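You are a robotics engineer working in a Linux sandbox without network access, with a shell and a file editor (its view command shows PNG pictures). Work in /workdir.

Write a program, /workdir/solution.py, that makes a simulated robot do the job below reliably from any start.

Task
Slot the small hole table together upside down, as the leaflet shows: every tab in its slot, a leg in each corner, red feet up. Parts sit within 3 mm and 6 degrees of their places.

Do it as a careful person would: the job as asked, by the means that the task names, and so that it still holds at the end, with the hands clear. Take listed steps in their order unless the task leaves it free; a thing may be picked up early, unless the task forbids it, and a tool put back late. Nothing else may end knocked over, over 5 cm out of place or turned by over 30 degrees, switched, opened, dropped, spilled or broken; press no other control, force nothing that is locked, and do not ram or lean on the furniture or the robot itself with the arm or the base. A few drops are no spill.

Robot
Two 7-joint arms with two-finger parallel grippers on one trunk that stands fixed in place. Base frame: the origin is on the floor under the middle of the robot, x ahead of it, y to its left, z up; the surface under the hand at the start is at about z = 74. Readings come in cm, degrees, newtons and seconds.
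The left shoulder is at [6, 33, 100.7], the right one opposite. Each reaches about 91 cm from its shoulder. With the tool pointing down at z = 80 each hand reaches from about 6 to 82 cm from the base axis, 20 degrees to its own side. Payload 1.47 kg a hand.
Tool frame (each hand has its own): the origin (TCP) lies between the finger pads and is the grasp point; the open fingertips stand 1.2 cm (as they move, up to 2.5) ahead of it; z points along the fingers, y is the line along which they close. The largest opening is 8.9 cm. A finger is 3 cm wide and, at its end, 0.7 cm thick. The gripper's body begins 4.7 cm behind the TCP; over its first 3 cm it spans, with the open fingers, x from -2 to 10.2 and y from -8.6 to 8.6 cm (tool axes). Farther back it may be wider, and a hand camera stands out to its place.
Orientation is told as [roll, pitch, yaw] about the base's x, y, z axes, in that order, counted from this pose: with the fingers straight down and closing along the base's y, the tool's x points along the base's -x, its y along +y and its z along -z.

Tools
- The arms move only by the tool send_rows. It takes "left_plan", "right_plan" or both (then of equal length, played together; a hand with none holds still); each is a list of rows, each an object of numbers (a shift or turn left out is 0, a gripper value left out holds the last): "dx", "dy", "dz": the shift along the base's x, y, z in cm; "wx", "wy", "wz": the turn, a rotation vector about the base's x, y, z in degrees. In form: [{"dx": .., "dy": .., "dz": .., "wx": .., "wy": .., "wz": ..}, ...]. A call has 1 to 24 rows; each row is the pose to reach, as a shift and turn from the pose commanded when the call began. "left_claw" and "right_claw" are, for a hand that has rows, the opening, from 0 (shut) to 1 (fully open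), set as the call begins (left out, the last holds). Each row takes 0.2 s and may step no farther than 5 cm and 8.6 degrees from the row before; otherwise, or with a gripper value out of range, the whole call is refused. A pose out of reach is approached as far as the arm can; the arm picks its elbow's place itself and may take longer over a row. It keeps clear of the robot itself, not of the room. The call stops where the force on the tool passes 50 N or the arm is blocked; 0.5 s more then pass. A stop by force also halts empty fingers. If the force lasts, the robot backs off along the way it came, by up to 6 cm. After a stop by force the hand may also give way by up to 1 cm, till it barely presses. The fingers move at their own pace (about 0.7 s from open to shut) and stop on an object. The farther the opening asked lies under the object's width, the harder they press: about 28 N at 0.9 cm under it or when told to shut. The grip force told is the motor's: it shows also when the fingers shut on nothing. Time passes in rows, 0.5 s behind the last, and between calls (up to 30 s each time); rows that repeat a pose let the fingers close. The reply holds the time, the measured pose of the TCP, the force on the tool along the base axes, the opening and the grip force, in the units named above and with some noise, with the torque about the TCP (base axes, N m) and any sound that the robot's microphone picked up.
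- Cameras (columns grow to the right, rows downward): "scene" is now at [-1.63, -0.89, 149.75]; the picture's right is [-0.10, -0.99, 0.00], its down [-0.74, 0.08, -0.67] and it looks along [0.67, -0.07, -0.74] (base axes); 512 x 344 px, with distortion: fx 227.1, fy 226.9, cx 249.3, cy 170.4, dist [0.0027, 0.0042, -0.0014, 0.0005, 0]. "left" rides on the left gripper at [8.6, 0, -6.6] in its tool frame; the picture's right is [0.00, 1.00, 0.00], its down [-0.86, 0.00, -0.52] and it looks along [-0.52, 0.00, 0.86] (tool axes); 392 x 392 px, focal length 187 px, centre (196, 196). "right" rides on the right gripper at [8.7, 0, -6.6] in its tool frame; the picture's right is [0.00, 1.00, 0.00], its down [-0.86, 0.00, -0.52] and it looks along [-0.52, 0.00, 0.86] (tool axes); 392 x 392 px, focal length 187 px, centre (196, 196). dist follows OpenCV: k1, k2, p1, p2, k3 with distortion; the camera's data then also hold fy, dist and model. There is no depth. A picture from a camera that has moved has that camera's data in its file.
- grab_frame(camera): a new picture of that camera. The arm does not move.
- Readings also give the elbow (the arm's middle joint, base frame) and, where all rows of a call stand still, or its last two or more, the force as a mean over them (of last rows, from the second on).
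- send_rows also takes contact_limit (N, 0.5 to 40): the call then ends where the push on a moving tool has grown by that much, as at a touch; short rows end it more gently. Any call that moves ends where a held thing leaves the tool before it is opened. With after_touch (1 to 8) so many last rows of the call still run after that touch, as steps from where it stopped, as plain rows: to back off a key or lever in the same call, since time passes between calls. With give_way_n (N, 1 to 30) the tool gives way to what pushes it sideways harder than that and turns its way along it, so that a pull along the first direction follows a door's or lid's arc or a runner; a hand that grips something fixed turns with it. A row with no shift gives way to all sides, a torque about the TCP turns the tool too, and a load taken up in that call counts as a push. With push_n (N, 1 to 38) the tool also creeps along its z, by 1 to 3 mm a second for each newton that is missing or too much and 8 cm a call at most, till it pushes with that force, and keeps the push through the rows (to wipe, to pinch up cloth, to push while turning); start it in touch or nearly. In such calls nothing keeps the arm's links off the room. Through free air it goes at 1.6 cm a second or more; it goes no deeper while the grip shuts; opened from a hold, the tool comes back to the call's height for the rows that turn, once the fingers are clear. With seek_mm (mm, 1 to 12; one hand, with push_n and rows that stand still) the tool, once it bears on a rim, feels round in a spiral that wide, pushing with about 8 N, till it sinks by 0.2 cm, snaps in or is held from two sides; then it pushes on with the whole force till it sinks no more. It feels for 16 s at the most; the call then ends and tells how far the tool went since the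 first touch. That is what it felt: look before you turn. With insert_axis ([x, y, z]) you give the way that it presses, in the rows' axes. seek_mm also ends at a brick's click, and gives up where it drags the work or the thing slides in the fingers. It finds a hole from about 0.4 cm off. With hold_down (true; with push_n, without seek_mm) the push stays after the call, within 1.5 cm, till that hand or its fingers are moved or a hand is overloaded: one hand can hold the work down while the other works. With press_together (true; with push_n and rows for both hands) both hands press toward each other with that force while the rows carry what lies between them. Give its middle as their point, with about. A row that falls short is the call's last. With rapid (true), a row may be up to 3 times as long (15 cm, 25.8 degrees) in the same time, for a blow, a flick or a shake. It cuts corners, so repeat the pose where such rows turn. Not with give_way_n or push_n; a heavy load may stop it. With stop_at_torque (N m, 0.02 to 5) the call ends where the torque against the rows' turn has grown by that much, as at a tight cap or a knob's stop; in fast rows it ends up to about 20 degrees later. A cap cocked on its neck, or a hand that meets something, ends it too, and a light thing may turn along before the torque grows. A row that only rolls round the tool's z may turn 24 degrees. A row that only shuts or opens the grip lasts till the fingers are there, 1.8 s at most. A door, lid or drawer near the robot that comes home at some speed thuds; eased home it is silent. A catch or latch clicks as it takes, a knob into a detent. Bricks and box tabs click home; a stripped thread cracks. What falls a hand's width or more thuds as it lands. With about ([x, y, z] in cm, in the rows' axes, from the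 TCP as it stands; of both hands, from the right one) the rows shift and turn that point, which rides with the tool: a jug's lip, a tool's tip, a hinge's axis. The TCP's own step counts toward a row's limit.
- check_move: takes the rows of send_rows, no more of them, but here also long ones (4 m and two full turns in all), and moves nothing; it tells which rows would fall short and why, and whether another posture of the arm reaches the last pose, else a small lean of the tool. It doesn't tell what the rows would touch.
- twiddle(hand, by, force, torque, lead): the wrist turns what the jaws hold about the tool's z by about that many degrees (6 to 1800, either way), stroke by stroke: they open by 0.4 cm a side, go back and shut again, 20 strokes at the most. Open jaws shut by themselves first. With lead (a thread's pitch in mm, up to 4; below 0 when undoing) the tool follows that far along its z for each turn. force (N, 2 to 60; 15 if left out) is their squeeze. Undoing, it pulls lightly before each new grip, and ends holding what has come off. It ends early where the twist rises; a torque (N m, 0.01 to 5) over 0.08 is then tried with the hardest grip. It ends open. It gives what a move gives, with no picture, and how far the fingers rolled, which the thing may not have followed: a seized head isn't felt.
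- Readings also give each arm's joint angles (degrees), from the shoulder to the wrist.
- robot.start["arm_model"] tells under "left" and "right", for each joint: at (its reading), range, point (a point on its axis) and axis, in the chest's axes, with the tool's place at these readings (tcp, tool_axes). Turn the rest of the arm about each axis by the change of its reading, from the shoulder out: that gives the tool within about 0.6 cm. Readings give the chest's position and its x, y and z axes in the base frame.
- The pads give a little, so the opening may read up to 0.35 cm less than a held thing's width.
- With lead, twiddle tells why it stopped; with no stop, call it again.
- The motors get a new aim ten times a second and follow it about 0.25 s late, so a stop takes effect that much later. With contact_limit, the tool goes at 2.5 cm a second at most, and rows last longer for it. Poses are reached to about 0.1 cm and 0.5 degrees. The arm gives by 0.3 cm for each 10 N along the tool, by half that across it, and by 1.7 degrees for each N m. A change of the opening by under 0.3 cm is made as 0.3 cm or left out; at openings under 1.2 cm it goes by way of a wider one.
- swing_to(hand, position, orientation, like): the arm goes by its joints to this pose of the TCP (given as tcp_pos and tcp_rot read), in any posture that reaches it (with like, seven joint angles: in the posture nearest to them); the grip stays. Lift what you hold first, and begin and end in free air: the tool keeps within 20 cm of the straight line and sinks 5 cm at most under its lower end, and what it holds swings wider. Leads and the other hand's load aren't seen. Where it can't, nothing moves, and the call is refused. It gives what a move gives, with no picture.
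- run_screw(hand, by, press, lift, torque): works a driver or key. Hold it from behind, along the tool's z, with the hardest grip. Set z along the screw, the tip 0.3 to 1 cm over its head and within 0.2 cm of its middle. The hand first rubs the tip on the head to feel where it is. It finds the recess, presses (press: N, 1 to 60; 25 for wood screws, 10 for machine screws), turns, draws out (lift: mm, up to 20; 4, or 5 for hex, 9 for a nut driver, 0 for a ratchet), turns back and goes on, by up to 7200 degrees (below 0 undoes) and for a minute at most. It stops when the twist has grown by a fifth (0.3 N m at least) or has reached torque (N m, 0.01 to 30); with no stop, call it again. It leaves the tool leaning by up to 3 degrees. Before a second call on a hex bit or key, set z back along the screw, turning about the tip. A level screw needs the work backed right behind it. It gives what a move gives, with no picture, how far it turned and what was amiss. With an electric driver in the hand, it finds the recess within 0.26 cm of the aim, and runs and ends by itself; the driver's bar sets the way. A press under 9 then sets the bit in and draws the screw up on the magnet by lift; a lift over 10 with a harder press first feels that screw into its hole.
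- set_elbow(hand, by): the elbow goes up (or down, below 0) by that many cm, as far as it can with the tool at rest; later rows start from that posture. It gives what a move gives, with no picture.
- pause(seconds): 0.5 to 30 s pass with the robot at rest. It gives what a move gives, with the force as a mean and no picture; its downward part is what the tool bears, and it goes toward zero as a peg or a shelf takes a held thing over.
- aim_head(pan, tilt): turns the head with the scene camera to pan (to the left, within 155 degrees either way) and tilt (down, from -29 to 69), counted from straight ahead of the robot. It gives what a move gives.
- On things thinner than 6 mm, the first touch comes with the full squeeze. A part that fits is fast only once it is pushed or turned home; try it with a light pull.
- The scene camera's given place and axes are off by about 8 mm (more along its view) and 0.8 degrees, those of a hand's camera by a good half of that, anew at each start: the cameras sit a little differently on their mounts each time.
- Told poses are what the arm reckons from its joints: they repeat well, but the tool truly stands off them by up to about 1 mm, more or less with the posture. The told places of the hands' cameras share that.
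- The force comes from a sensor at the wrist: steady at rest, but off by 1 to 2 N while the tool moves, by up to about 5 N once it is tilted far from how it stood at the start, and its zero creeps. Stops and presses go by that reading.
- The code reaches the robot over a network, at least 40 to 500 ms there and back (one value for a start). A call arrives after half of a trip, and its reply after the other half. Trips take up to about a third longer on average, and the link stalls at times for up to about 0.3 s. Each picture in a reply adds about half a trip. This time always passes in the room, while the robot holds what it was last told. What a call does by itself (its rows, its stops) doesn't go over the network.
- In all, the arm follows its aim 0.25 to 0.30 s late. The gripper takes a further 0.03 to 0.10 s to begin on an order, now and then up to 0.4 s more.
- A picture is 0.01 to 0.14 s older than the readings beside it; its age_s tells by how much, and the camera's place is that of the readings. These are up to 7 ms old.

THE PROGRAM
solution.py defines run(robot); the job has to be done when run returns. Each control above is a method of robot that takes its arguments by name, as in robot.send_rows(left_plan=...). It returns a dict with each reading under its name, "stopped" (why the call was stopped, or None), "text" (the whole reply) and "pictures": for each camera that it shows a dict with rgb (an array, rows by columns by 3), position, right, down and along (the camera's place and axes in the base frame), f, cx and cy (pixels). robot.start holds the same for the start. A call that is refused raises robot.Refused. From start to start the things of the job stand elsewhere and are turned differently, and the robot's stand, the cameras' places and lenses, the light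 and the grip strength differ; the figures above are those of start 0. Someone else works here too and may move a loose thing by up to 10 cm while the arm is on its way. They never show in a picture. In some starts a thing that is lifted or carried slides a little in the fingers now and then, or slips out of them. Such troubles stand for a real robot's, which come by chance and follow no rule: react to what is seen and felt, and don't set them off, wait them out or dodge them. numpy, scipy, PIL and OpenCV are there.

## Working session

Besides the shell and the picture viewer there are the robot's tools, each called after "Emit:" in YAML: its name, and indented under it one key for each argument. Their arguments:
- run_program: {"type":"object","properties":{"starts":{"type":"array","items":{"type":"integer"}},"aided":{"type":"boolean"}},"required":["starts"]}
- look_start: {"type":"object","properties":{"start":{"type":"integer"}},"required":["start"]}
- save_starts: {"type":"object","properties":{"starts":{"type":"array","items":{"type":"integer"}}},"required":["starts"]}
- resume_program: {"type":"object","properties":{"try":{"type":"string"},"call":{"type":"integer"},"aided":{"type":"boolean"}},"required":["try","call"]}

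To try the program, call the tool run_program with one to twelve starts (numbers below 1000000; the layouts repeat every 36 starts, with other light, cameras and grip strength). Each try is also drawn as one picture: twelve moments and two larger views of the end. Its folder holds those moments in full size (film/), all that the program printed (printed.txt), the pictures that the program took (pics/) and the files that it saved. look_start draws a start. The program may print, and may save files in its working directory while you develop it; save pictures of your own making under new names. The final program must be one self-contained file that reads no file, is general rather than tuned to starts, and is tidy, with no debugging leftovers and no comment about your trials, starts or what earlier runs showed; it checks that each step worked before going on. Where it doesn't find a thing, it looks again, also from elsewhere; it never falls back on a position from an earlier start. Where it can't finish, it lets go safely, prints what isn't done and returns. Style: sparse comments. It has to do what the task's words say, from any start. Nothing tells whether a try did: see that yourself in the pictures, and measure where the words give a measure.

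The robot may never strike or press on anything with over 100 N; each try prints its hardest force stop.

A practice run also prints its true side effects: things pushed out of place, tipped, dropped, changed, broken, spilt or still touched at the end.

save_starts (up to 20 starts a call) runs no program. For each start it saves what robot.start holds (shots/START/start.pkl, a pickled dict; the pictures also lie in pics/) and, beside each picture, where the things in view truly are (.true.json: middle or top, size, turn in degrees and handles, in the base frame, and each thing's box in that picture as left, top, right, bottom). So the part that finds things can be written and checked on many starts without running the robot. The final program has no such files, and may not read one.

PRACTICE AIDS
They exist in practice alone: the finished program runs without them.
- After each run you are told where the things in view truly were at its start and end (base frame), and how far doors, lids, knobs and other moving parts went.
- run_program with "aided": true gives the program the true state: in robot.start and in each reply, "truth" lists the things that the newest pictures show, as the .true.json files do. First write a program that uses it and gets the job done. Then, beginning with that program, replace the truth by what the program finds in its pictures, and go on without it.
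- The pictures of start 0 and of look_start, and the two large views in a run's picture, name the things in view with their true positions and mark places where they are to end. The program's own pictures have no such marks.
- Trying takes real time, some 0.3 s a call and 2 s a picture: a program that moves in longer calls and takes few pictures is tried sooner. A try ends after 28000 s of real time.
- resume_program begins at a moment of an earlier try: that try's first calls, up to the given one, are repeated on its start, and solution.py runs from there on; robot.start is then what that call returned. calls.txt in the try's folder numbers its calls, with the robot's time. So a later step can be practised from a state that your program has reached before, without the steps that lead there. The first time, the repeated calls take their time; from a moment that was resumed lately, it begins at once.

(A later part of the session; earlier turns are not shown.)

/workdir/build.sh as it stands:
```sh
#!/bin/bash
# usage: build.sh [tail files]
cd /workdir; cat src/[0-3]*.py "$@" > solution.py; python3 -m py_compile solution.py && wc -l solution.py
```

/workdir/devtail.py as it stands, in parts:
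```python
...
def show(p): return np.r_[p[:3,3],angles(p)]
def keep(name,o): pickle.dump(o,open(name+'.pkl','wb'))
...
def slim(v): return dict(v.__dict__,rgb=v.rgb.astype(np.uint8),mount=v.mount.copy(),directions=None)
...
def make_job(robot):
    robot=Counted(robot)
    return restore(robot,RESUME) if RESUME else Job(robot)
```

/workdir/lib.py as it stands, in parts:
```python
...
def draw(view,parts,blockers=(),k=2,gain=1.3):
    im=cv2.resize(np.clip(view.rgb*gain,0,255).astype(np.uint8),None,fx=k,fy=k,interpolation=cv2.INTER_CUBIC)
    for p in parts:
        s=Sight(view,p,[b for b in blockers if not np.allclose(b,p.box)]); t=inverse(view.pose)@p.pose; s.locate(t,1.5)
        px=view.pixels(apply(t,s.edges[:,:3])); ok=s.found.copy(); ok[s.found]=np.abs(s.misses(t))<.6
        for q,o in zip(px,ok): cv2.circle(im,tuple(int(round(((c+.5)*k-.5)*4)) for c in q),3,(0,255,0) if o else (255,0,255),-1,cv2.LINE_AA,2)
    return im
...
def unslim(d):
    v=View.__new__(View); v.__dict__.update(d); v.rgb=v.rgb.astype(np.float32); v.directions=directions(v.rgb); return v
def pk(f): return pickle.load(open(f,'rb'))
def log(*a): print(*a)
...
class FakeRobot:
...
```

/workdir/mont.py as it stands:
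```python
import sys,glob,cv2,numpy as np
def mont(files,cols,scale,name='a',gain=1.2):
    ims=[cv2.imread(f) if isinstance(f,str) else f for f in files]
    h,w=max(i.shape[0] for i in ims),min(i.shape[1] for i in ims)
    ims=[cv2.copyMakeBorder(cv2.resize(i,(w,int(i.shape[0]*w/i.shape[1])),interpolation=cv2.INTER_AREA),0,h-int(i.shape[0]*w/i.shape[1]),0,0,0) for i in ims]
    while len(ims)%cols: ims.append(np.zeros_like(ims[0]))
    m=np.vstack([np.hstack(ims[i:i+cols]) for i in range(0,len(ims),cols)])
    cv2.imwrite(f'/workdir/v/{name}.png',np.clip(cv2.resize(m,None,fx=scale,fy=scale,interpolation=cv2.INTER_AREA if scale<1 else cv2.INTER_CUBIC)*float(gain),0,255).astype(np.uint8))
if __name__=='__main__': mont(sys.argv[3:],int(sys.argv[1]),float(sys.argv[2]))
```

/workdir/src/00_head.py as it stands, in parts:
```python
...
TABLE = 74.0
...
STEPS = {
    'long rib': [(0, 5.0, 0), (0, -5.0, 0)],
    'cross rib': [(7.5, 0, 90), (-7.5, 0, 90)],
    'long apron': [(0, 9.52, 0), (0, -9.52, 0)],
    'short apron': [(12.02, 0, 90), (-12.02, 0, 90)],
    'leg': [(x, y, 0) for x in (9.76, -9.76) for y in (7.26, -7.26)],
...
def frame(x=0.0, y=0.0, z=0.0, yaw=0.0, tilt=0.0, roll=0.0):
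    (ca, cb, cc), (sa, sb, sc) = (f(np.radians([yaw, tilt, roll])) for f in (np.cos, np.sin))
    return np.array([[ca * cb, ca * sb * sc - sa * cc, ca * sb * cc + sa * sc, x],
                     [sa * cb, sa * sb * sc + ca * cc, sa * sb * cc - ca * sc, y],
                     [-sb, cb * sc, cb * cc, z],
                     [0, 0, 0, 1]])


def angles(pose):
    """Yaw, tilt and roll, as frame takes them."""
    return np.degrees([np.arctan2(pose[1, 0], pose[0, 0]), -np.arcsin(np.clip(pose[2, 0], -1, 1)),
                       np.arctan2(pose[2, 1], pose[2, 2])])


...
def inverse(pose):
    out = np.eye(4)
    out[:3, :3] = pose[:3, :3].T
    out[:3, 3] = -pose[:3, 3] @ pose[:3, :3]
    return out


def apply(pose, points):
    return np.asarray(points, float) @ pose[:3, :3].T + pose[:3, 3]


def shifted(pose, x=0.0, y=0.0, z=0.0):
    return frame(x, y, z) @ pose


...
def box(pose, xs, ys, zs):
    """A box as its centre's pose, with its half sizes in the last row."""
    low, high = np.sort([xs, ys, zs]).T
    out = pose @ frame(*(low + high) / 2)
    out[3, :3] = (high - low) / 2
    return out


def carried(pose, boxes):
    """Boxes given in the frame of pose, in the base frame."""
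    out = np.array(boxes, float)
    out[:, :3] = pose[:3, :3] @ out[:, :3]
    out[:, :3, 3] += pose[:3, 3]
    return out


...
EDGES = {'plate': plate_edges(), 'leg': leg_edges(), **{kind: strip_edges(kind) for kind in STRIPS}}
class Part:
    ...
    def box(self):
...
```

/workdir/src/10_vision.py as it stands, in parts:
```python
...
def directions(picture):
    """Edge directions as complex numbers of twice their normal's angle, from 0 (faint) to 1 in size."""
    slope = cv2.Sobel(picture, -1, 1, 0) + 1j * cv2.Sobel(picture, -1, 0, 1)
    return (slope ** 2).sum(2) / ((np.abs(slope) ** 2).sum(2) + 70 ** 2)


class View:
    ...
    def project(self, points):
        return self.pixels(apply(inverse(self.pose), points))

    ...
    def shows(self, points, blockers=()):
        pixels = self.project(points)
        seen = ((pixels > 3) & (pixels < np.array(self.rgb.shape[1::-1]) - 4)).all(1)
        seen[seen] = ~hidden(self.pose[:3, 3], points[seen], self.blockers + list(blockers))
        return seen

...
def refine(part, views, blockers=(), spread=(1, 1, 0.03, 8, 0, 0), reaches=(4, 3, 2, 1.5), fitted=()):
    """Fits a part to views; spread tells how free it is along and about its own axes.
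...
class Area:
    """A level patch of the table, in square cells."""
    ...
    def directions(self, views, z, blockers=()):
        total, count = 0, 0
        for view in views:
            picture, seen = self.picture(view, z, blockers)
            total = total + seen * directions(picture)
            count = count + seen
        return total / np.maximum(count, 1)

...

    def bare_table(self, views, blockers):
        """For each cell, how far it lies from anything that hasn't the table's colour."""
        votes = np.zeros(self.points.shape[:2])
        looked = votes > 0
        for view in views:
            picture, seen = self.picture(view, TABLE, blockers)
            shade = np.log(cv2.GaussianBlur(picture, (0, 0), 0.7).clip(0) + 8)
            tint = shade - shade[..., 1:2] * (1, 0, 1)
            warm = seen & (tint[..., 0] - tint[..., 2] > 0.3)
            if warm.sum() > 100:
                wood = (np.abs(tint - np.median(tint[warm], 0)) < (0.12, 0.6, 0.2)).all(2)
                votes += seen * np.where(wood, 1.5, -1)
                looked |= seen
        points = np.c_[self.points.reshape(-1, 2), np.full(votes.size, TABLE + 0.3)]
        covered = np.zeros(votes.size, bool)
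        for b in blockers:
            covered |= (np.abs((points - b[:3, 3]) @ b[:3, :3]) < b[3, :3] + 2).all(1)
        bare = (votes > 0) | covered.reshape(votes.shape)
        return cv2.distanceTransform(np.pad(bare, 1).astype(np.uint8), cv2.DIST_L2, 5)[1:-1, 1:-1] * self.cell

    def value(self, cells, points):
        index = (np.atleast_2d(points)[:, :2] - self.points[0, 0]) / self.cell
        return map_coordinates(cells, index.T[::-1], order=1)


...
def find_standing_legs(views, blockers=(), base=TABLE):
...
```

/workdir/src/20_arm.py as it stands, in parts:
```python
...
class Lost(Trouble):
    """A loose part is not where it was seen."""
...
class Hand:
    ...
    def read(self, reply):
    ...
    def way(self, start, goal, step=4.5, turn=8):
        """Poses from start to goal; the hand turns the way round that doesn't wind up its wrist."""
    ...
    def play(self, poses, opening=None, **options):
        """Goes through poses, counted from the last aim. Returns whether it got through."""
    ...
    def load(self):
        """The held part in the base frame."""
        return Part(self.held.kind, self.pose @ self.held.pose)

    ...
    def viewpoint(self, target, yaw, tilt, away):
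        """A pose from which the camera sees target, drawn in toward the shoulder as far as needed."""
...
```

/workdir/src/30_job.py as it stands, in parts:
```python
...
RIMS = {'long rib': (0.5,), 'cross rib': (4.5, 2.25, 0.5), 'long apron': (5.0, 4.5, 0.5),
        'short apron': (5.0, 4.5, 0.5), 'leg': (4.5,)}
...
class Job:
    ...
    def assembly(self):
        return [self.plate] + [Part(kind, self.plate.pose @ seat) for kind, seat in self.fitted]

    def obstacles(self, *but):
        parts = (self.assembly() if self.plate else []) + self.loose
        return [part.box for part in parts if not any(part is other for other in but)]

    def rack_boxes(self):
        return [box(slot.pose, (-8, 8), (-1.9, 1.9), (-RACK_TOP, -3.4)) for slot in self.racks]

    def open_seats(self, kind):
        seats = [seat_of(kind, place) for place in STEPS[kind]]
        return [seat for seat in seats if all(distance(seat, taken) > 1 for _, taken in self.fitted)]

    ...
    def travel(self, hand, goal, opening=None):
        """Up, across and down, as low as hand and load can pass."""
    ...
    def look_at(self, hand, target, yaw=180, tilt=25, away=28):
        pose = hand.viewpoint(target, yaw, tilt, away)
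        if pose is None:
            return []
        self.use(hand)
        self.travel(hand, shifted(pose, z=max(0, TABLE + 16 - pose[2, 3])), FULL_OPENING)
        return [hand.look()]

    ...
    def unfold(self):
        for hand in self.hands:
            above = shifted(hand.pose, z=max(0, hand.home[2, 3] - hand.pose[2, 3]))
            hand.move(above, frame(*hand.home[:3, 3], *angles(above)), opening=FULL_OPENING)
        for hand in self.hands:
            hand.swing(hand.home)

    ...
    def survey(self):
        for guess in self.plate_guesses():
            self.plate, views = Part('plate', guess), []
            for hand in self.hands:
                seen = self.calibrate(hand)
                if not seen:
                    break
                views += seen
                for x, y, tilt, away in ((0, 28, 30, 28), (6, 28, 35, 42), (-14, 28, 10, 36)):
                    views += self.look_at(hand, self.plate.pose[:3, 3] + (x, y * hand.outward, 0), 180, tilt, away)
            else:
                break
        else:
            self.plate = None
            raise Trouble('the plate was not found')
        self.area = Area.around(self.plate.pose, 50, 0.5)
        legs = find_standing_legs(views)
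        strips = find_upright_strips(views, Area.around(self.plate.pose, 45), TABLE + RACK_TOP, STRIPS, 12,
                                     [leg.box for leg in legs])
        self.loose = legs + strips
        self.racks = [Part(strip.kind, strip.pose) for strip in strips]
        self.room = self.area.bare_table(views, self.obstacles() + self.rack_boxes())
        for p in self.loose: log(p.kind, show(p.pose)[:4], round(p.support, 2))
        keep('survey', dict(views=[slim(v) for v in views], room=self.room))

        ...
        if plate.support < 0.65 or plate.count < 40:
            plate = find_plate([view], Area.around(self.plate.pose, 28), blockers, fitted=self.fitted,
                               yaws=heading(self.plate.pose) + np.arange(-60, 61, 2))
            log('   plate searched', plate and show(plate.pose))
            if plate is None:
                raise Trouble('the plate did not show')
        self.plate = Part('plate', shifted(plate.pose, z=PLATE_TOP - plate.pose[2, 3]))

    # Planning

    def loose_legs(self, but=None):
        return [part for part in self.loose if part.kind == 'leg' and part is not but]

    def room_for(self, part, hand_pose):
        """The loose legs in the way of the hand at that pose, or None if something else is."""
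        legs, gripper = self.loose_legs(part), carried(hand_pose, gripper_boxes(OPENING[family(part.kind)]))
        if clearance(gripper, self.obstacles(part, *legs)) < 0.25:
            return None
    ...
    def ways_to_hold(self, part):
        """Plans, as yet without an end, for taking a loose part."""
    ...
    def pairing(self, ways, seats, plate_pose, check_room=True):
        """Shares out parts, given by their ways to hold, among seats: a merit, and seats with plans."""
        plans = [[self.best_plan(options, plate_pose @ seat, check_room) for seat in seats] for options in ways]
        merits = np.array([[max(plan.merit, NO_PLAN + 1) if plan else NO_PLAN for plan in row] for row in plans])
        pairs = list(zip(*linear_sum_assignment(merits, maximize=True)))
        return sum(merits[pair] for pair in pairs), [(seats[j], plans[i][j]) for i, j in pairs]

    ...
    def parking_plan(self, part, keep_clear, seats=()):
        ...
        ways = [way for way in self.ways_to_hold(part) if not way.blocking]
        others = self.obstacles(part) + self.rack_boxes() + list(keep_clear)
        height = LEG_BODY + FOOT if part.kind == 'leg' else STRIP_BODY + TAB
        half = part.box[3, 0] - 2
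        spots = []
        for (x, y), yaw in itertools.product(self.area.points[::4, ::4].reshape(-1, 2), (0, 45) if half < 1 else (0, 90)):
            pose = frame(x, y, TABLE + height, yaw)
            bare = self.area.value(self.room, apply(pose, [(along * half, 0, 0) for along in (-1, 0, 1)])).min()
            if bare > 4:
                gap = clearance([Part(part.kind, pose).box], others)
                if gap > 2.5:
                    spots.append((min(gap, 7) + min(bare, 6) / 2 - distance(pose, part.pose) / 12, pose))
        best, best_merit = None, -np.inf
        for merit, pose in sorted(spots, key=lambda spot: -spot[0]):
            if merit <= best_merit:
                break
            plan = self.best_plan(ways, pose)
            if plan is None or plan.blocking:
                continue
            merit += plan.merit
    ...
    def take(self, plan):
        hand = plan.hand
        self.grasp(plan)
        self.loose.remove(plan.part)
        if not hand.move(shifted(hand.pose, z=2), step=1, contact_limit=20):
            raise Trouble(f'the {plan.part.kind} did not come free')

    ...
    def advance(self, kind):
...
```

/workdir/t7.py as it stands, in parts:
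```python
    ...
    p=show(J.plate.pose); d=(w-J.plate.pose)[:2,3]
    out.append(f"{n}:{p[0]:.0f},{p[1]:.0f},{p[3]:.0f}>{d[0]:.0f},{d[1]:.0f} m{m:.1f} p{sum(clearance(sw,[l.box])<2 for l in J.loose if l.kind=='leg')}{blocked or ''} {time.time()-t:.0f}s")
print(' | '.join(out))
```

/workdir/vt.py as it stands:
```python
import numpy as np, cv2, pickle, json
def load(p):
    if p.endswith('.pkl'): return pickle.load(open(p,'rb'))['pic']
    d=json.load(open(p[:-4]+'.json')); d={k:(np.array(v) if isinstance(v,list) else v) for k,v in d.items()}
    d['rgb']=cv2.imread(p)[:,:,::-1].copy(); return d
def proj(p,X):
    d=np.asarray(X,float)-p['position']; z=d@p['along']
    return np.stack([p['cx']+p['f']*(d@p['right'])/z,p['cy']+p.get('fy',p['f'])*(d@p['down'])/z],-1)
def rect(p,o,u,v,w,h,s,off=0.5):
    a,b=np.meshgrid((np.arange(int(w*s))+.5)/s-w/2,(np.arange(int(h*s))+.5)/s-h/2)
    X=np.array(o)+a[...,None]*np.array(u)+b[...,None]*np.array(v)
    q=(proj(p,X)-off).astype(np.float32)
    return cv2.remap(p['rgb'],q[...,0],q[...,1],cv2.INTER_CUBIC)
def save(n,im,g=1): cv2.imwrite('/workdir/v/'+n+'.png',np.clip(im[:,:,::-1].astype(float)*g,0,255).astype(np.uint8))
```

View /workdir/v/a.png

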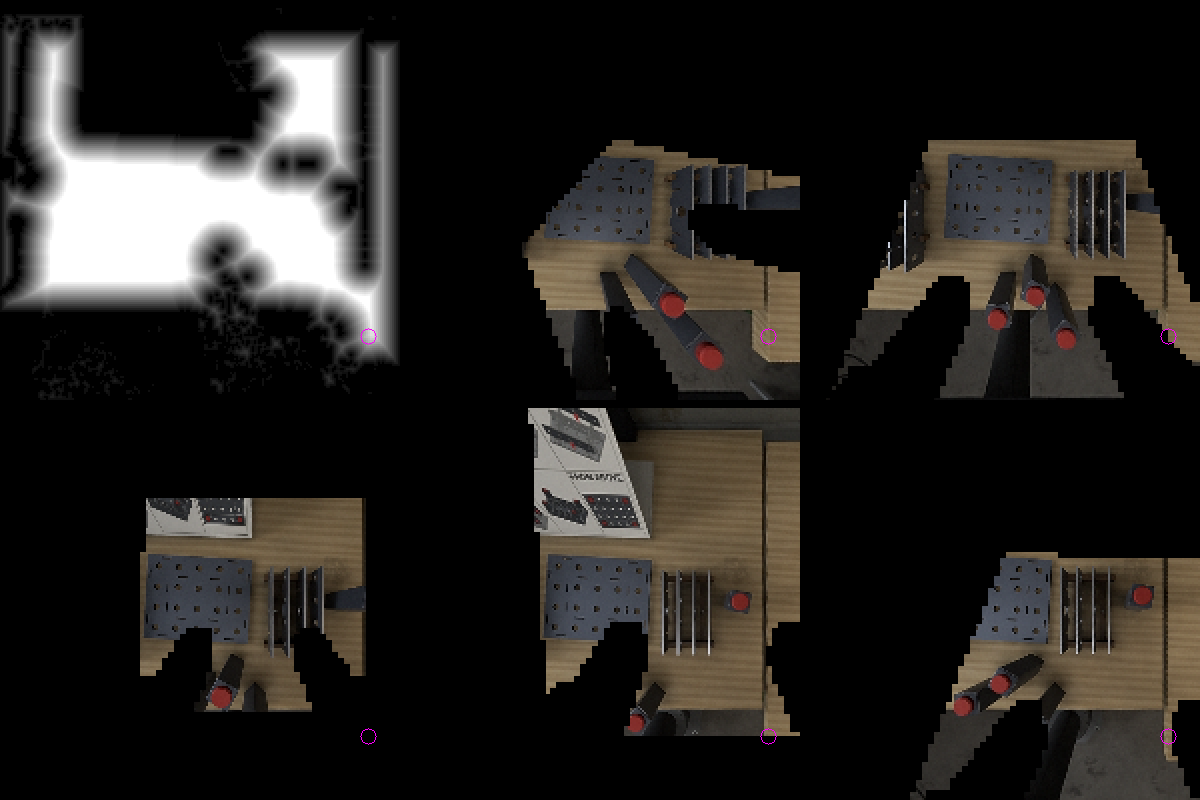

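```bash
cd /workdir && python3 - <<'E'
s=open('src/10_vision.py').read()
def between(a,b,new):
    global s
    i=s.index(a); j=s.index(b,i); s=s[:i]+new+s[j:]
between("    def bare_table(","    def value(",'''    def bare_table(self, views, blockers):
        """For each cell, how far it lies from anything that is neither table nor among the blockers."""
        votes = np.zeros(self.points.shape[:2])
        for view in views:
            picture, seen = self.picture(view, TABLE, [grown(b, 0.6) for b in blockers])
            # Seen at a slant, a table's side would pass for its top.
            seen &= np.linalg.norm(self.points - view.pose[:2, 3], axis=2) < 0.75 * (view.pose[2, 3] - TABLE)
            shade = np.log(cv2.GaussianBlur(picture, (0, 0), 0.7).clip(0) + 8)
            tint = shade - shade[..., 1:2] * (1, 0, 1)
            warm = seen & (tint[..., 0] - tint[..., 2] > 0.3)
            if warm.sum() > 100:
                wood = (np.abs(tint - np.median(tint[warm], 0)) < (0.12, 0.7, 0.2)).all(2)
                votes += seen * np.where(wood, 1.1, -1)
        bare = votes > 0
        for b in blockers:
            gap = (np.abs((self.points - b[:2, 3]) @ b[:2, :3]) - b[3, :3]).max(2)
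            bare |= (gap < 1.5) | (gap < 4) & (votes == 0)
        return cv2.distanceTransform(np.pad(bare, 1).astype(np.uint8), cv2.DIST_L2, 5)[1:-1, 1:-1] * self.cell

''')
s+='''

def unexplained(view, known):
    """The view's edge directions, without those of the gripper and of the known parts."""
    height, width = view.directions.shape
    grid = np.stack(np.meshgrid(np.arange(2, width, 4), np.arange(2, height, 4)), -1)
    rays = np.dstack([(grid - view.centre) / view.focal, np.ones(grid.shape[:2])])
    free = view.shows(apply(view.pose, 20 * rays.reshape(-1, 3))).reshape(grid.shape[:2]).astype(np.uint8)
    mask = cv2.resize(cv2.erode(free, np.ones((3, 3))), (width, height), interpolation=cv2.INTER_NEAREST)
    boxes = [part.box for part in known]
    for part in known:
        edges = EDGES[part.kind][view.shows(apply(part.pose, EDGES[part.kind][:, :3]), boxes)]
        ends = [view.project(apply(part.pose, edges[:, :3] + side * edges[:, 3:6])) for side in (-0.3, 0.3)]
        cv2.polylines(mask, np.rint(np.stack(ends, 1)).astype(np.int32), False, 0, 3)
    return view.directions * mask * np.clip(np.abs(view.directions) * 4 - 0.3, 0, 1)


def random_turns(rng, count, spread):
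    return Rotation.from_rotvec(rng.normal(0, spread, (count, 3)), degrees=True).as_matrix()


def resting_poses(rng, part, near, radius, count):
    """Random turns and centres with which a part might lie, stand or lean near a point."""
    roll = rng.choice([0, 90, -90], count) + rng.uniform(-90, 90, count) * (rng.random(count) < 0.3)
    pitch = rng.uniform(-35, 35, count) * (rng.random(count) < 0.35)
    turns = Rotation.from_euler('ZYX', np.c_[rng.uniform(0, 360, count), pitch, roll], degrees=True).as_matrix()
    base = rng.choice([0.3, 0.3, 0.3, 2, 3.5, 5.2], count)
    return turns, np.c_[near[:2] + rng.uniform(-radius, radius, (count, 2)),
                        TABLE + base + np.abs(turns[:, 2]) @ part.box[3, :3]]


def find_anyhow(kind, views, known, near, radius=13):
    """A part in whatever pose near a point, or None. Random guesses climb toward the unexplained edges."""
    rng, model = np.random.default_rng(0), Part(kind, frame())
    centre, half = model.box[:3, 3], model.box[3, :3]
    clues = [unexplained(view, known) for view in views]
    edges = EDGES[kind][EDGES[kind][:, 7] < 0.5] if kind != 'leg' else EDGES[kind]

    def scores(turns, centres, maps, step):
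        points, tangents = (a.T.astype(np.float32) for a in (edges[::step, :3] - centre, edges[::step, 3:6]))
        total = 0
        for view, clue in zip(views, maps):
            turn = (view.pose[:3, :3].T @ turns).astype(np.float32)
            x, y, z = (turn @ points + apply(inverse(view.pose), centres)[..., None].astype(np.float32)).swapaxes(0, 1)
            dx, dy, dz = (turn @ tangents).swapaxes(0, 1)
            x, y = x / z, y / z
            dx, dy = dx - x * dz, dy - y * dz
            (fx, fy), (cx, cy) = view.focal.tolist(), view.centre.tolist()
            shown = cv2.remap(clue, x * fx + cx, y * fy + cy, cv2.INTER_LINEAR)
            total -= ((shown[..., 0] * (dx * dx - dy * dy) + shown[..., 1] * 2 * dx * dy) / (dx * dx + dy * dy + 0.05)).sum(1)
        return total

    turns, centres = resting_poses(rng, model, near, radius, 90000)
    for blur, count, step in ((5, 600, 4), (2.5, 200, 2), (1.2, 40, 1)):
        maps = [cv2.GaussianBlur(np.dstack([clue.real, clue.imag]).astype(np.float32), (0, 0), blur) for clue in clues]
        score = np.concatenate([scores(turns[i:i + 3000], centres[i:i + 3000], maps, step)
                                for i in range(0, len(turns), 3000)])
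        order = np.argsort(-score)[:3 * count]
        _, first = np.unique(np.rint(np.c_[centres[order] / 1.5, 3 * turns[order, :, 2]]), axis=0, return_index=True)
        best = order[np.sort(first)[:count]]
        turns, centres, score = turns[best], centres[best], score[best]
        for _ in range(120):
            size = blur / 5 * rng.choice([0.3, 1, 2])
            flip = np.diag([1, -1, -1]) if rng.random() < 0.1 else np.eye(3)
            moved = centres + (turns @ rng.normal(0, size * (0.3 + half / 15), (len(turns), 3))[..., None])[..., 0]
            turned = turns @ flip @ random_turns(rng, len(turns), size * 35 / np.hypot(*(np.roll(half, i) for i in (1, 2))))
            moved[:, 2] = np.maximum(moved[:, 2], TABLE - 0.2 + np.abs(turned[:, 2]) @ half)
            new = scores(turned, moved, maps, step)
            better = new > score
            turns[better], centres[better], score[better] = turned[better], moved[better], new[better]
    fits = []
    for index in np.argsort(-score)[:8]:
        pose = frame(*centres[index])
        pose[:3, :3] = turns[index]
        fits.append(refine(Part(kind, pose @ frame(*-centre)), views, [part.box for part in known],
                           (0.3, 0.3, 0.3, 3, 3, 5), (3, 2, 1.5)))
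        fits[-1].score = score[index]
    return sorted(fits, key=lambda part: -part.count * part.support)
'''
open('src/10_vision.py','w').write(s)
s=open('src/00_head.py').read()
s=s.replace('''def carried(''','''def grown(b, margin):
    out = b.copy()
    out[3, :3] += margin
    return out


def carried(''')
open('src/00_head.py','w').write(s)
E
cat > t8.py <<'E'
from lib import *
ims=[]
def up(a): return cv2.resize(np.ascontiguousarray(np.swapaxes(a,0,1)[::-1,::-1]),None,fx=2,fy=2,interpolation=cv2.INTER_NEAREST)
for r in ('020_start0','020_start15'):
    d=pk(f'runs/{r}/survey.pkl'); V=[unslim(v) for v in d['views']]
    st=pk(sorted(glob.glob(f'runs/{r}/state*'))[0]); A=Area.__new__(Area); A.__dict__=st['area']
    J=Job(FakeRobot()); J.plate=Part(*st['plate']); J.racks=[Part(*p) for p in st['racks']]; J.loose=J.racks+find_standing_legs(V)
    room=A.bare_table(V,J.obstacles()+J.rack_boxes())
    im=cv2.cvtColor((np.clip(room/10,0,1)*255).astype(np.uint8),cv2.COLOR_GRAY2RGB); im[room>5,0]=0
    for p in J.loose+[J.plate]:
        b=p.box; im[(np.abs((A.points-b[:2,3])@b[:2,:3])<b[3,:3]+.2).all(2)]=(255,0,0)
    ims.append(up(im))
from mont import mont
mont([i[...,::-1] for i in ims[:6]],2,1,gain=1.0)
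E
python3 t8.py
```

```text
(no output)
```

View /workdir/v/a.png

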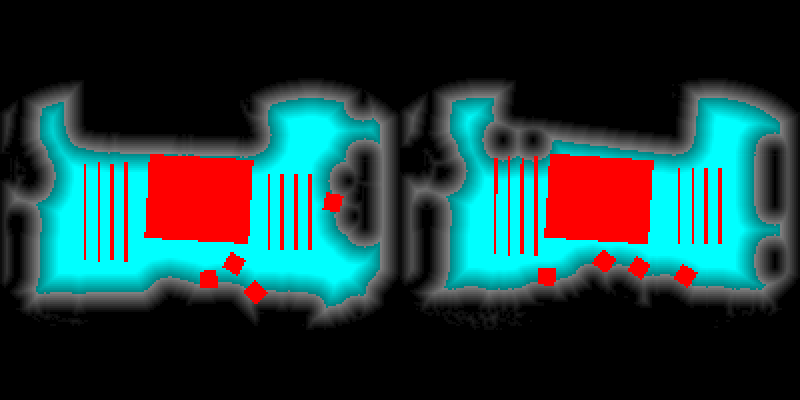

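```bash
cd /workdir && python3 - <<'E'
s=open('src/30_job.py').read()
def between(a,b,new):
    global s
    i=s.index(a); j=s.index(b,i); s=s[:i]+new+s[j:]
s=s.replace("for x, y, tilt, away in ((0, 28, 30, 28), (6, 28, 35, 42), (-14, 28, 10, 36)):","for x, y, tilt, away in ((0, 28, 30, 28), (6, 28, 35, 42), (-14, 28, 10, 36), (-20, 8, 20, 32)):")
s=s.replace("        pose = hand.viewpoint(target, yaw, tilt, away)\n","        pose = hand.viewpoint(np.maximum(target, (40, -60, 0)), yaw, tilt, away)\n")
s=s.replace("            if bare > 4:","            if bare > 5:").replace("min(bare, 6) / 2","min(bare, 8) / 2")
s=s.replace("    # Planning\n",'''    def look_around(self, spot):
        """Views of a spot from above and from three sides."""
        hand = min(self.hands, key=lambda hand: abs(hand.shoulder[1] - spot[1]))
        target = np.r_[spot[:2], TABLE + 3]
        return [view for y, tilt in ((-11, 30), (0, 25), (11, 30), (0, 55))
                for view in self.look_at(hand, target + (0, y, 0), 180, tilt, 25)]

    def search(self, kind, spot):
        views = self.look_around(spot)
        known = self.assembly() + self.loose
        keep('search%04d' % self.robot.n, dict(views=[slim(v) for v in views], known=[bare(p) for p in known], kind=kind, spot=spot))
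        found = find_anyhow(kind, views, known, spot)
        for p in found[:3]: log('   found', kind, show(p.pose), round(p.support, 2), [s.count for s in p.sights], round(p.score))
        if found[0].support > 0.5:
            self.loose.append(found[0])
        return found[0]

    # Planning
''')
open('src/30_job.py','w').write(s)
E
cat > e4.py <<'E'

import random
def run(robot):
    job=make_job(robot); job.unfold(); job.survey()
    rng=random.Random(int(job.plate.pose[0,3]*1000))
    pre=rng.choice([0,2,2,4,4,6,8])
    order=[k for k in STEPS for _ in STEPS[k]]
    try:
        for k in order[:pre]: job.advance(k)
        kinds=[order[pre]]+([order[pre+1]] if pre<8 else ['leg'])+['leg','leg']
        for k in kinds:
            parts=[p for p in job.loose if p.kind==k and not hasattr(p,'score')]
            pairs=[q for q in job.pairing([job.ways_to_hold(p) for p in parts],job.open_seats(k),job.plate.pose)[1] if q[1] and not q[1].blocking]
            if not pairs: continue
            seat,plan=rng.choice(pairs); h=plan.hand
            job.take(plan)
            mv=h.move
            def move(*goals,**o):
                poses=h.way(h.pose,goals[0],2.5)
                if np.hypot(*(goals[0]-h.pose)[:2,3])>3:
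                    j=rng.randrange(1,len(poses)); h.aim=h.pose; h.play(poses[:j]); part=h.load(); h.held=None
                    h.play(poses[j:j+2]+poses[j:j+2][-1:],part.thickness+1.5); raise Lost(part,'x')
                return mv(*goals,**o)
            h.move=move
            try: job.travel(h,shifted(plan.end,z=RIMS[k][0]+1.6)@inverse(h.held.pose))
            except Lost as e: part=e.part
            del h.move
            log('DROP',k,show(part.pose))
            h.move(shifted(h.pose,z=10),opening=8.9)
            job.search(k,part.pose[:3,3])
    except Trouble as e: log('GAVE UP',e)
E
./build.sh devtail.py e4.py
```

```text
1405 solution.py
```

Emit:
run_program:
  starts: [2,7,14,23,24,30]

```text
start 2: the program ran to its end; ended at 302 s after 188 calls; force stops 0; side effects: none; picture: runs/021_start2/film.png
truly, at the start (base frame, cm): slotted hole plate middle [54.7, 6.8, 74.3], turned -91.0 degrees; long rib middle [57.0, 32.6, 76.9], turned 0.0 degrees; long apron middle [57.0, 29.2, 76.9], turned 0.0 degrees; long rib middle [57.0, 25.8, 76.9], turned 0.0 degrees; long apron middle [57.0, 22.4, 76.9], turned 0.0 degrees; cross rib middle [57.0, -13.4, 76.9], turned 0.0 degrees; short apron middle [57.0, -16.8, 76.9], turned 0.0 degrees; cross rib middle [57.0, -20.2, 76.9], turned 0.0 degrees; short apron middle [57.0, -23.6, 76.9], turned 0.0 degrees; square tube leg middle [71.4, -32.5, 79.5], turned -6.0 degrees; square tube leg middle [38.3, -8.7, 79.5], turned 50.0 degrees; square tube leg middle [39.4, 23.1, 79.5], turned -42.0 degrees; square tube leg middle [38.0, 3.9, 79.5], turned -76.0 degrees; blue plug middle [54.7, 49.3, 74.8], turned -90.0 degrees; blue hose middle [43.5, 54.5, 74.5]; knurled nut middle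 [47.6, -53.0, 74.8], turned -90.0 degrees
truly, at the end (base frame, cm): slotted hole plate middle [54.7, 6.8, 74.3], turned -91.0 degrees; long rib middle [60.1, 6.7, 76.6], turned -91.0 degrees; long apron middle [57.0, 29.2, 76.9], turned 0.0 degrees; long rib middle [49.4, 6.9, 76.6], turned -91.0 degrees; long apron middle [57.0, 22.4, 76.9], turned 0.0 degrees; cross rib middle [55.2, -3.1, 79.3], turned -4.0 degrees; short apron middle [57.0, -16.6, 76.9], turned 0.0 degrees; cross rib middle [55.9, -18.8, 77.4], turned 0.0 degrees; short apron middle [57.0, -23.6, 76.9], turned 0.0 degrees; square tube leg middle [74.1, -19.7, 76.0], turned 179.0 degrees; square tube leg middle [38.3, -8.7, 79.5], turned 50.0 degrees; square tube leg middle [39.4, 23.1, 79.5], turned -42.0 degrees; square tube leg middle [35.5, 4.4, 76.0], turned -76.0 degrees; knurled nut middle [47.6, -53.0, 74.8], turned -90.0 degrees; knurled nut middle [47.6, -60.0, 74.8], turned -90.0 degrees; pipe flange middle [55.4, -52.0, 74.9], turned -90.0 degrees

start 7: the program ran to its end; ended at 269 s after 190 calls; force stops 0; side effects: none; picture: runs/021_start7/film.png
truly, at the start (base frame, cm): slotted hole plate middle [59.1, 0.8, 74.3], turned 104.0 degrees; long rib middle [62.0, 27.6, 76.9], turned 0.0 degrees; long apron middle [62.0, 24.2, 76.9], turned 0.0 degrees; long rib middle [62.0, 20.8, 76.9], turned 0.0 degrees; long apron middle [62.0, 17.4, 76.9], turned 0.0 degrees; cross rib middle [62.0, -18.4, 76.9], turned 0.0 degrees; short apron middle [62.0, -21.8, 76.9], turned 0.0 degrees; cross rib middle [62.0, -25.2, 76.9], turned 0.0 degrees; short apron middle [62.0, -28.6, 76.9], turned 0.0 degrees; square tube leg middle [48.0, -18.7,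 79.5], turned 7.0 degrees; square tube leg middle [43.1, -31.2, 79.5], turned -48.0 degrees; square tube leg middle [42.5, 14.8, 79.5], turned -92.0 degrees; square tube leg middle [41.4, -12.1, 79.5], turned -50.0 degrees; knurled nut middle [52.6, -58.0, 74.8], turned -90.0 degrees
truly, at the end (base frame, cm): slotted hole plate middle [59.1, 0.8, 74.3], turned 104.0 degrees; long rib middle [64.3, 2.0, 76.6], turned -76.0 degrees; long apron middle [62.0, 24.2, 76.9], turned 0.0 degrees; long rib middle [53.9, -0.5, 76.6], turned -76.0 degrees; long apron middle [62.0, 17.4, 76.9], turned 0.0 degrees; cross rib middle [61.7, -13.3, 76.5], turned 6.0 degrees; short apron middle [62.0, -21.8, 76.9], turned 0.0 degrees; cross rib middle [61.6, -20.4, 78.3], turned 2.0 degrees; short apron middle [62.0, -28.6, 76.9], turned 0.0 degrees; square tube leg middle [49.4, 3.5, 80.1], turned 3.0 degrees; square tube leg middle [43.1, -31.2, 79.5], turned -48.0 degrees; square tube leg middle [42.5, 14.8, 79.5], turned -92.0 degrees; square tube leg middle [60.0, -0.6, 78.8], turned 10.0 degrees; knurled nut middle [52.6, -58.0, 74.8], turned -90.0 degrees; knurled nut middle [52.6, -65.0, 74.8], turned -90.0 degrees; pipe flange middle [60.4, -57.0, 74.9], turned -90.0 degrees

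start 14: the program ran to its end; ended at 168 s after 121 calls; force stops 0; side effects: none; picture: runs/021_start14/film.png
truly, at the start (base frame, cm): slotted hole plate middle [62.2, 2.9, 74.3], turned -84.0 degrees; long rib middle [62.0, 32.6, 76.9], turned 0.0 degrees; long apron middle [62.0, 29.2, 76.9], turned 0.0 degrees; long rib middle [62.0, 25.8, 76.9], turned 0.0 degrees; long apron middle [62.0, 22.4, 76.9], turned 0.0 degrees; cross rib middle [62.0, -13.4, 76.9], turned 0.0 degrees; short apron middle [62.0, -16.8, 76.9], turned 0.0 degrees; cross rib middle [62.0, -20.2, 76.9], turned 0.0 degrees; short apron middle [62.0, -23.6, 76.9], turned 0.0 degrees; square tube leg middle [45.7, -27.8, 79.5], turned -80.0 degrees; square tube leg middle [61.6, -29.4, 79.5], turned 65.0 degrees; square tube leg middle [45.6, 29.7, 79.5], turned -7.0 degrees; square tube leg middle [44.5, 19.7, 79.5], turned -74.0 degrees; blue plug middle [59.7, 49.3, 74.8], turned -90.0 degrees; blue hose middle [48.5, 54.6, 74.5]; blue plug middle [59.7, 59.7, 74.8], turned -90.0 degrees
truly, at the end (base frame, cm): slotted hole plate middle [62.2, 2.9, 74.3], turned -84.0 degrees; long rib middle [59.9, 31.1, 77.8], turned 1.0 degrees; long apron middle [62.0, 29.1, 76.9], turned 0.0 degrees; long rib middle [58.0, 13.2, 74.8], turned -36.0 degrees; long apron middle [62.0, 22.4, 76.9], turned 0.0 degrees; cross rib middle [62.0, -13.4, 76.9], turned 0.0 degrees; short apron middle [62.0, -16.8, 76.9], turned 0.0 degrees; cross rib middle [62.0, -20.2, 76.9], turned 0.0 degrees; short apron middle [62.0, -23.6, 76.9], turned 0.0 degrees; square tube leg middle [45.7, -27.8, 79.5], turned -80.0 degrees; square tube leg middle [82.0, -29.5, 76.0],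 turned 47.0 degrees; square tube leg middle [45.6, 29.7, 79.5], turned -7.0 degrees; square tube leg middle [47.8, 6.7, 76.0], turned 79.0 degrees; knurled nut middle [52.6, -53.0, 74.8], turned -90.0 degrees; knurled nut middle [52.6, -60.0, 74.8], turned -90.0 degrees; pipe flange middle [60.4, -52.0, 74.9], turned -90.0 degrees

start 23: the program ran to its end; ended at 351 s after 196 calls; force stops 0; side effects: none; picture: runs/021_start23/film.png
truly, at the start (base frame, cm): slotted hole plate middle [61.8, 11.1, 74.3], turned 8.0 degrees; long rib middle [62.0, 42.6, 76.9], turned 0.0 degrees; long apron middle [62.0, 39.2, 76.9], turned 0.0 degrees; long rib middle [62.0, 35.8, 76.9], turned 0.0 degrees; long apron middle [62.0, 32.4, 76.9], turned 0.0 degrees; cross rib middle [62.0, -3.4, 76.9], turned 0.0 degrees; short apron middle [62.0, -6.8, 76.9], turned 0.0 degrees; cross rib middle [62.0, -10.2, 76.9], turned 0.0 degrees; short apron middle [62.0, -13.6, 76.9], turned 0.0 degrees; square tube leg middle [50.8, -17.9, 79.5], turned 109.0 degrees; square tube leg middle [59.0, -22.6, 79.5], turned -18.0 degrees; square tube leg middle [43.0, -0.5, 79.5], turned -131.0 degrees; square tube leg middle [43.7, 27.5, 79.5], turned -17.0 degrees; knurled nut middle [52.6, -43.0, 74.8], turned -90.0 degrees; blue plug middle [59.7, 59.3, 74.8], turned -90.0 degrees; pipe flange middle [60.4, -42.0, 74.9], turned -90.0 degrees
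truly, at the end (base frame, cm): slotted hole plate middle [61.8, 11.1, 74.3], turned 8.0 degrees; long rib middle [62.5, 6.1, 76.6], turned 8.0 degrees; long apron middle [62.0, 39.2, 76.9], turned 0.0 degrees; long rib middle [61.1, 16.0, 76.6], turned 8.0 degrees; long apron middle [62.0, 32.4, 76.9], turned 0.0 degrees; cross rib middle [61.1, 0.4, 75.7], turned -12.0 degrees; short apron middle [62.0, -6.7, 76.9], turned 0.0 degrees; cross rib middle [64.8, 0.0, 74.8], turned 4.0 degrees; short apron middle [62.0, -13.6, 76.9], turned 0.0 degrees; square tube leg middle [50.8, -17.9, 79.5], turned 109.0 degrees; square tube leg middle [64.1, -10.7, 77.1], turned -49.0 degrees; square tube leg middle [43.0, -0.5, 79.5], turned -131.0 degrees; square tube leg middle [54.8, 24.1, 79.5], turned -9.0 degrees; blue plug middle [59.7, 59.3, 74.8], turned -90.0 degrees; blue hose middle [48.5, 64.5, 74.5]; knurled nut middle [52.6, -50.0, 74.8], turned -90.0 degrees

start 24: the program ran to its end; ended at 234 s after 150 calls; force stops 0; side effects: none; picture: runs/021_start24/film.png
truly, at the start (base frame, cm): slotted hole plate middle [62.9, 5.5, 74.3], turned -84.0 degrees; long rib middle [62.0, 32.6, 76.9], turned 0.0 degrees; long apron middle [62.0, 29.2, 76.9], turned 0.0 degrees; long rib middle [62.0, 25.8, 76.9], turned 0.0 degrees; long apron middle [62.0, 22.4, 76.9], turned 0.0 degrees; cross rib middle [62.0, -13.4, 76.9], turned 0.0 degrees; short apron middle [62.0, -16.8, 76.9], turned 0.0 degrees; cross rib middle [62.0, -20.2, 76.9], turned 0.0 degrees; short apron middle [62.0, -23.6, 76.9], turned 0.0 degrees; square tube leg middle [47.8, -26.8, 79.5], turned 74.0 degrees; square tube leg middle [69.1, -29.8, 79.5], turned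 134.0 degrees; square tube leg middle [41.5, -12.8, 79.5], turned 107.0 degrees; square tube leg middle [44.9, -1.4, 79.5], turned -13.0 degrees
truly, at the end (base frame, cm): slotted hole plate middle [62.9, 5.5, 74.3], turned -84.0 degrees; long rib middle [67.9, 6.1, 76.6], turned -84.0 degrees; long apron middle [62.0, 29.2, 76.9], turned 0.0 degrees; long rib middle [58.0, 5.1, 76.6], turned -84.0 degrees; long apron middle [62.0, 22.4, 76.9], turned 0.0 degrees; cross rib middle [62.0, -13.4, 76.9], turned 0.0 degrees; short apron middle [62.0, -16.8, 76.9], turned 0.0 degrees; short apron middle [62.0, -23.6, 76.9], turned 0.0 degrees; square tube leg middle [47.8, -26.8, 79.5], turned 74.0 degrees; square tube leg middle [69.1, -29.8, 79.5], turned 134.0 degrees; square tube leg middle [41.5, -12.8, 79.5], turned 107.0 degrees; square tube leg middle [44.9, -1.4, 79.5], turned -13.0 degrees; leaflet middle [89.4, 8.8, 87.3], turned -95.0 degrees; pipe flange middle [60.4, -52.0, 74.9], turned -90.0 degrees; knurled nut middle [52.6, -53.0, 74.8], turned -90.0 degrees; stop peg middle [68.6, -52.5, 77.5], turned -90.0 degrees

start 30: the program ran to its end; ended at 373 s after 254 calls; force stops 0; side effects: none; picture: runs/021_start30/film.png
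truly, at the start (base frame, cm): slotted hole plate middle [57.9, 9.0, 74.3], turned 0.0 degrees; long rib middle [57.0, 37.6, 76.9], turned 0.0 degrees; long apron middle [57.0, 34.2, 76.9], turned 0.0 degrees; long rib middle [57.0, 30.8, 76.9], turned 0.0 degrees; long apron middle [57.0, 27.4, 76.9], turned 0.0 degrees; cross rib middle [57.0, -8.4, 76.9], turned 0.0 degrees; short apron middle [57.0, -11.8, 76.9], turned 0.0 degrees; cross rib middle [57.0, -15.2, 76.9], turned 0.0 degrees; short apron middle [57.0, -18.6, 76.9], turned 0.0 degrees; square tube leg middle [40.0, -11.1, 79.5], turned -61.0 degrees; square tube leg middle [62.3, -24.2, 79.5], turned -86.0 degrees; square tube leg middle [39.3, -3.0, 79.5], turned -120.0 degrees; square tube leg middle [38.8, 11.7, 79.5], turned -87.0 degrees; blue plug middle [54.7, 54.3, 74.8], turned -90.0 degrees; knurled nut middle [47.6, -48.0, 74.8], turned -90.0 degrees; pipe flange middle [55.4, -47.0, 74.9], turned -90.0 degrees
truly, at the end (base frame, cm): slotted hole plate middle [57.9, 9.0, 74.3], turned 0.0 degrees; long rib middle [57.9, 4.0, 76.6], turned 0.0 degrees; long apron middle [57.1, 31.8, 78.3], turned 0.0 degrees; long rib middle [57.8, 14.0, 76.6], turned 0.0 degrees; long apron middle [57.5, 25.7, 76.5], turned 0.0 degrees; cross rib middle [65.4, 9.1, 76.6], turned -90.0 degrees; short apron middle [57.0, -11.8, 76.9], turned 0.0 degrees; cross rib middle [50.4, 9.0, 76.6], turned -89.0 degrees; short apron middle [57.0, -18.6, 76.9], turned 0.0 degrees; square tube leg middle [44.4, -1.6, 76.5], turned -168.0 degrees; square tube leg middle [62.3, -24.2, 79.5], turned -86.0 degrees; square tube leg middle [39.3, -3.0, 79.5], turned -120.0 degrees; square tube leg middle [63.8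, 3.0, 84.6], turned -11.0 degrees; leaflet middle [85.6, 11.2, 87.3], turned -95.0 degrees; knurled nut middle [47.6, -48.0, 74.8], turned -90.0 degrees; knurled nut middle [47.6, -55.0, 74.8], turned -90.0 degrees
```

```bash
cd /workdir; tail -3 runs/021_start24/log.txt | cut -c1-150; cat > t9.py <<'E'
from lib import *
from mont import mont
files=[f for a in sys.argv[2:] for f in sorted(glob.glob(a))]
ims=[]
for f in files:
    d=pk(f); V=[unslim(v) for v in d['views']]; known=[Part(*p) for p in d['known']]
    t=time.time(); r=find_anyhow(d['kind'],V,known,d['spot']); p=r[0] if isinstance(r,list) else r
    c=p.box[:3,3] if p else d['spot']
    print(len(ims),f[5:-4].replace('_start','/').replace('/search',':'),d['kind'],*([c,angles(p.pose).round(),round(p.support,2),[s.count for s in p.sights]] if p else [None]),f'{time.time()-t:.0f}s')
    v=V[int(sys.argv[1])]; im=draw(v,[p] if p else [],[k.box for k in known],k=2,gain=1.5)
    x,y=np.clip((v.project(c)*2).astype(int),200,584); im=np.ascontiguousarray(im[y-200:y+200,x-200:x+200,::-1]); cv2.putText(im,str(len(ims)),(5,25),0,1,(0,255,255),2); ims.append(im)
mont(ims,5,.7,gain=1)
E
python3 t9.py 1 'runs/021*/search*'
```

```text
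take cross rib left [  61.91  -13.27   79.39 -179.95] grasp [ 0. 25.] merit 0.0
   seen [-0.03 -0.03  0.    0.  ] 0.44 37 F [ 0.1 -0.1 -0.3]
GAVE UP the cross rib was no longer there
0 021/14:0066 long rib [75.42  2.98 82.15] [110. -32. 130.] 0.78 [125, 146, 1] 1s
1 021/14:0084 long rib [59.27 28.6  76.92] [ 0.  0. -5.] 0.65 [54, 151, 44] 1s
2 021/14:0105 leg [ 80.5  -16.87  76.21] [171.  -6. -92.] 0.57 [28, 38, 34, 47] 1s
3 021/14:0121 leg [47.58  6.72 76.52] [169.  -1. -80.] 0.71 [53, 34] 1s
4 021/2:0129 cross rib [74.78 -7.12 78.21] [ 78.  21. 138.] 0.47 [30, 105, 29] 1s
5 021/2:0151 cross rib [74.2   5.58 76.48] [ 95.   1. -38.] 0.4 [20, 52, 94, 42] 1s
6 021/2:0171 leg [ 73.54 -19.77  76.03] [ 89.  -0. -90.] 0.62 [51, 30, 50, 45] 1s
7 021/2:0188 leg [38.44 -8.72 79.36] [-39.  -0.  -0.] 0.87 [43, 33] 1s
8 021/23:0138 cross rib [78.37  5.23 76.66] [ 90.  -1. 146.] 0.55 [82, 10, 115, 42] 1s
9 021/23:0160 cross rib [78.55 20.57 76.38] [ 89.   1. 146.] 0.58 [18, 14, 106, 40] 1s
10 021/23:0178 leg [ 63.67 -10.41  76.73] [-90.  -0.  98.] 0.52 [25, 39, 22] 1s
11 021/23:0196 leg [54.83 24.11 79.39] [81.  0.  0.] 0.71 [66, 27, 37] 1s
12 021/30:0199 long apron [74.28 20.1  78.1 ] [ 71.  18. 140.] 0.51 [170, 12, 52] 1s
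13 021/30:0216 long apron [57.14 31.83 78.33] [ 0. -0. -0.] 0.86 [175, 169, 156] 1s
14 021/30:0233 leg [39.41 -3.03 79.47] [-30.  -0.   0.] 0.86 [34, 26] 1s
15 021/30:0254 leg [77.66 -3.46 79.16] [ -4. -12. -89.] 0.66 [37, 50, 35, 37] 1s
16 021/7:0131 cross rib [ 78.46 -14.6   78.48] [-108.  -18. -138.] 0.44 [88, 42, 58, 35] 1s
17 021/7:0149 cross rib [ 77.02 -18.03  80.63] [120. -35. -47.] 0.51 [40, 101, 59] 1s
18 021/7:0170 leg [49.37  3.45 80.01] [ 5. -0.  0.] 0.66 [55, 25, 41, 47] 1s
19 021/7:0190 leg [49.41  3.43 80.01] [ 3. -0. -0.] 0.69 [18, 19, 22, 12] 1s
```

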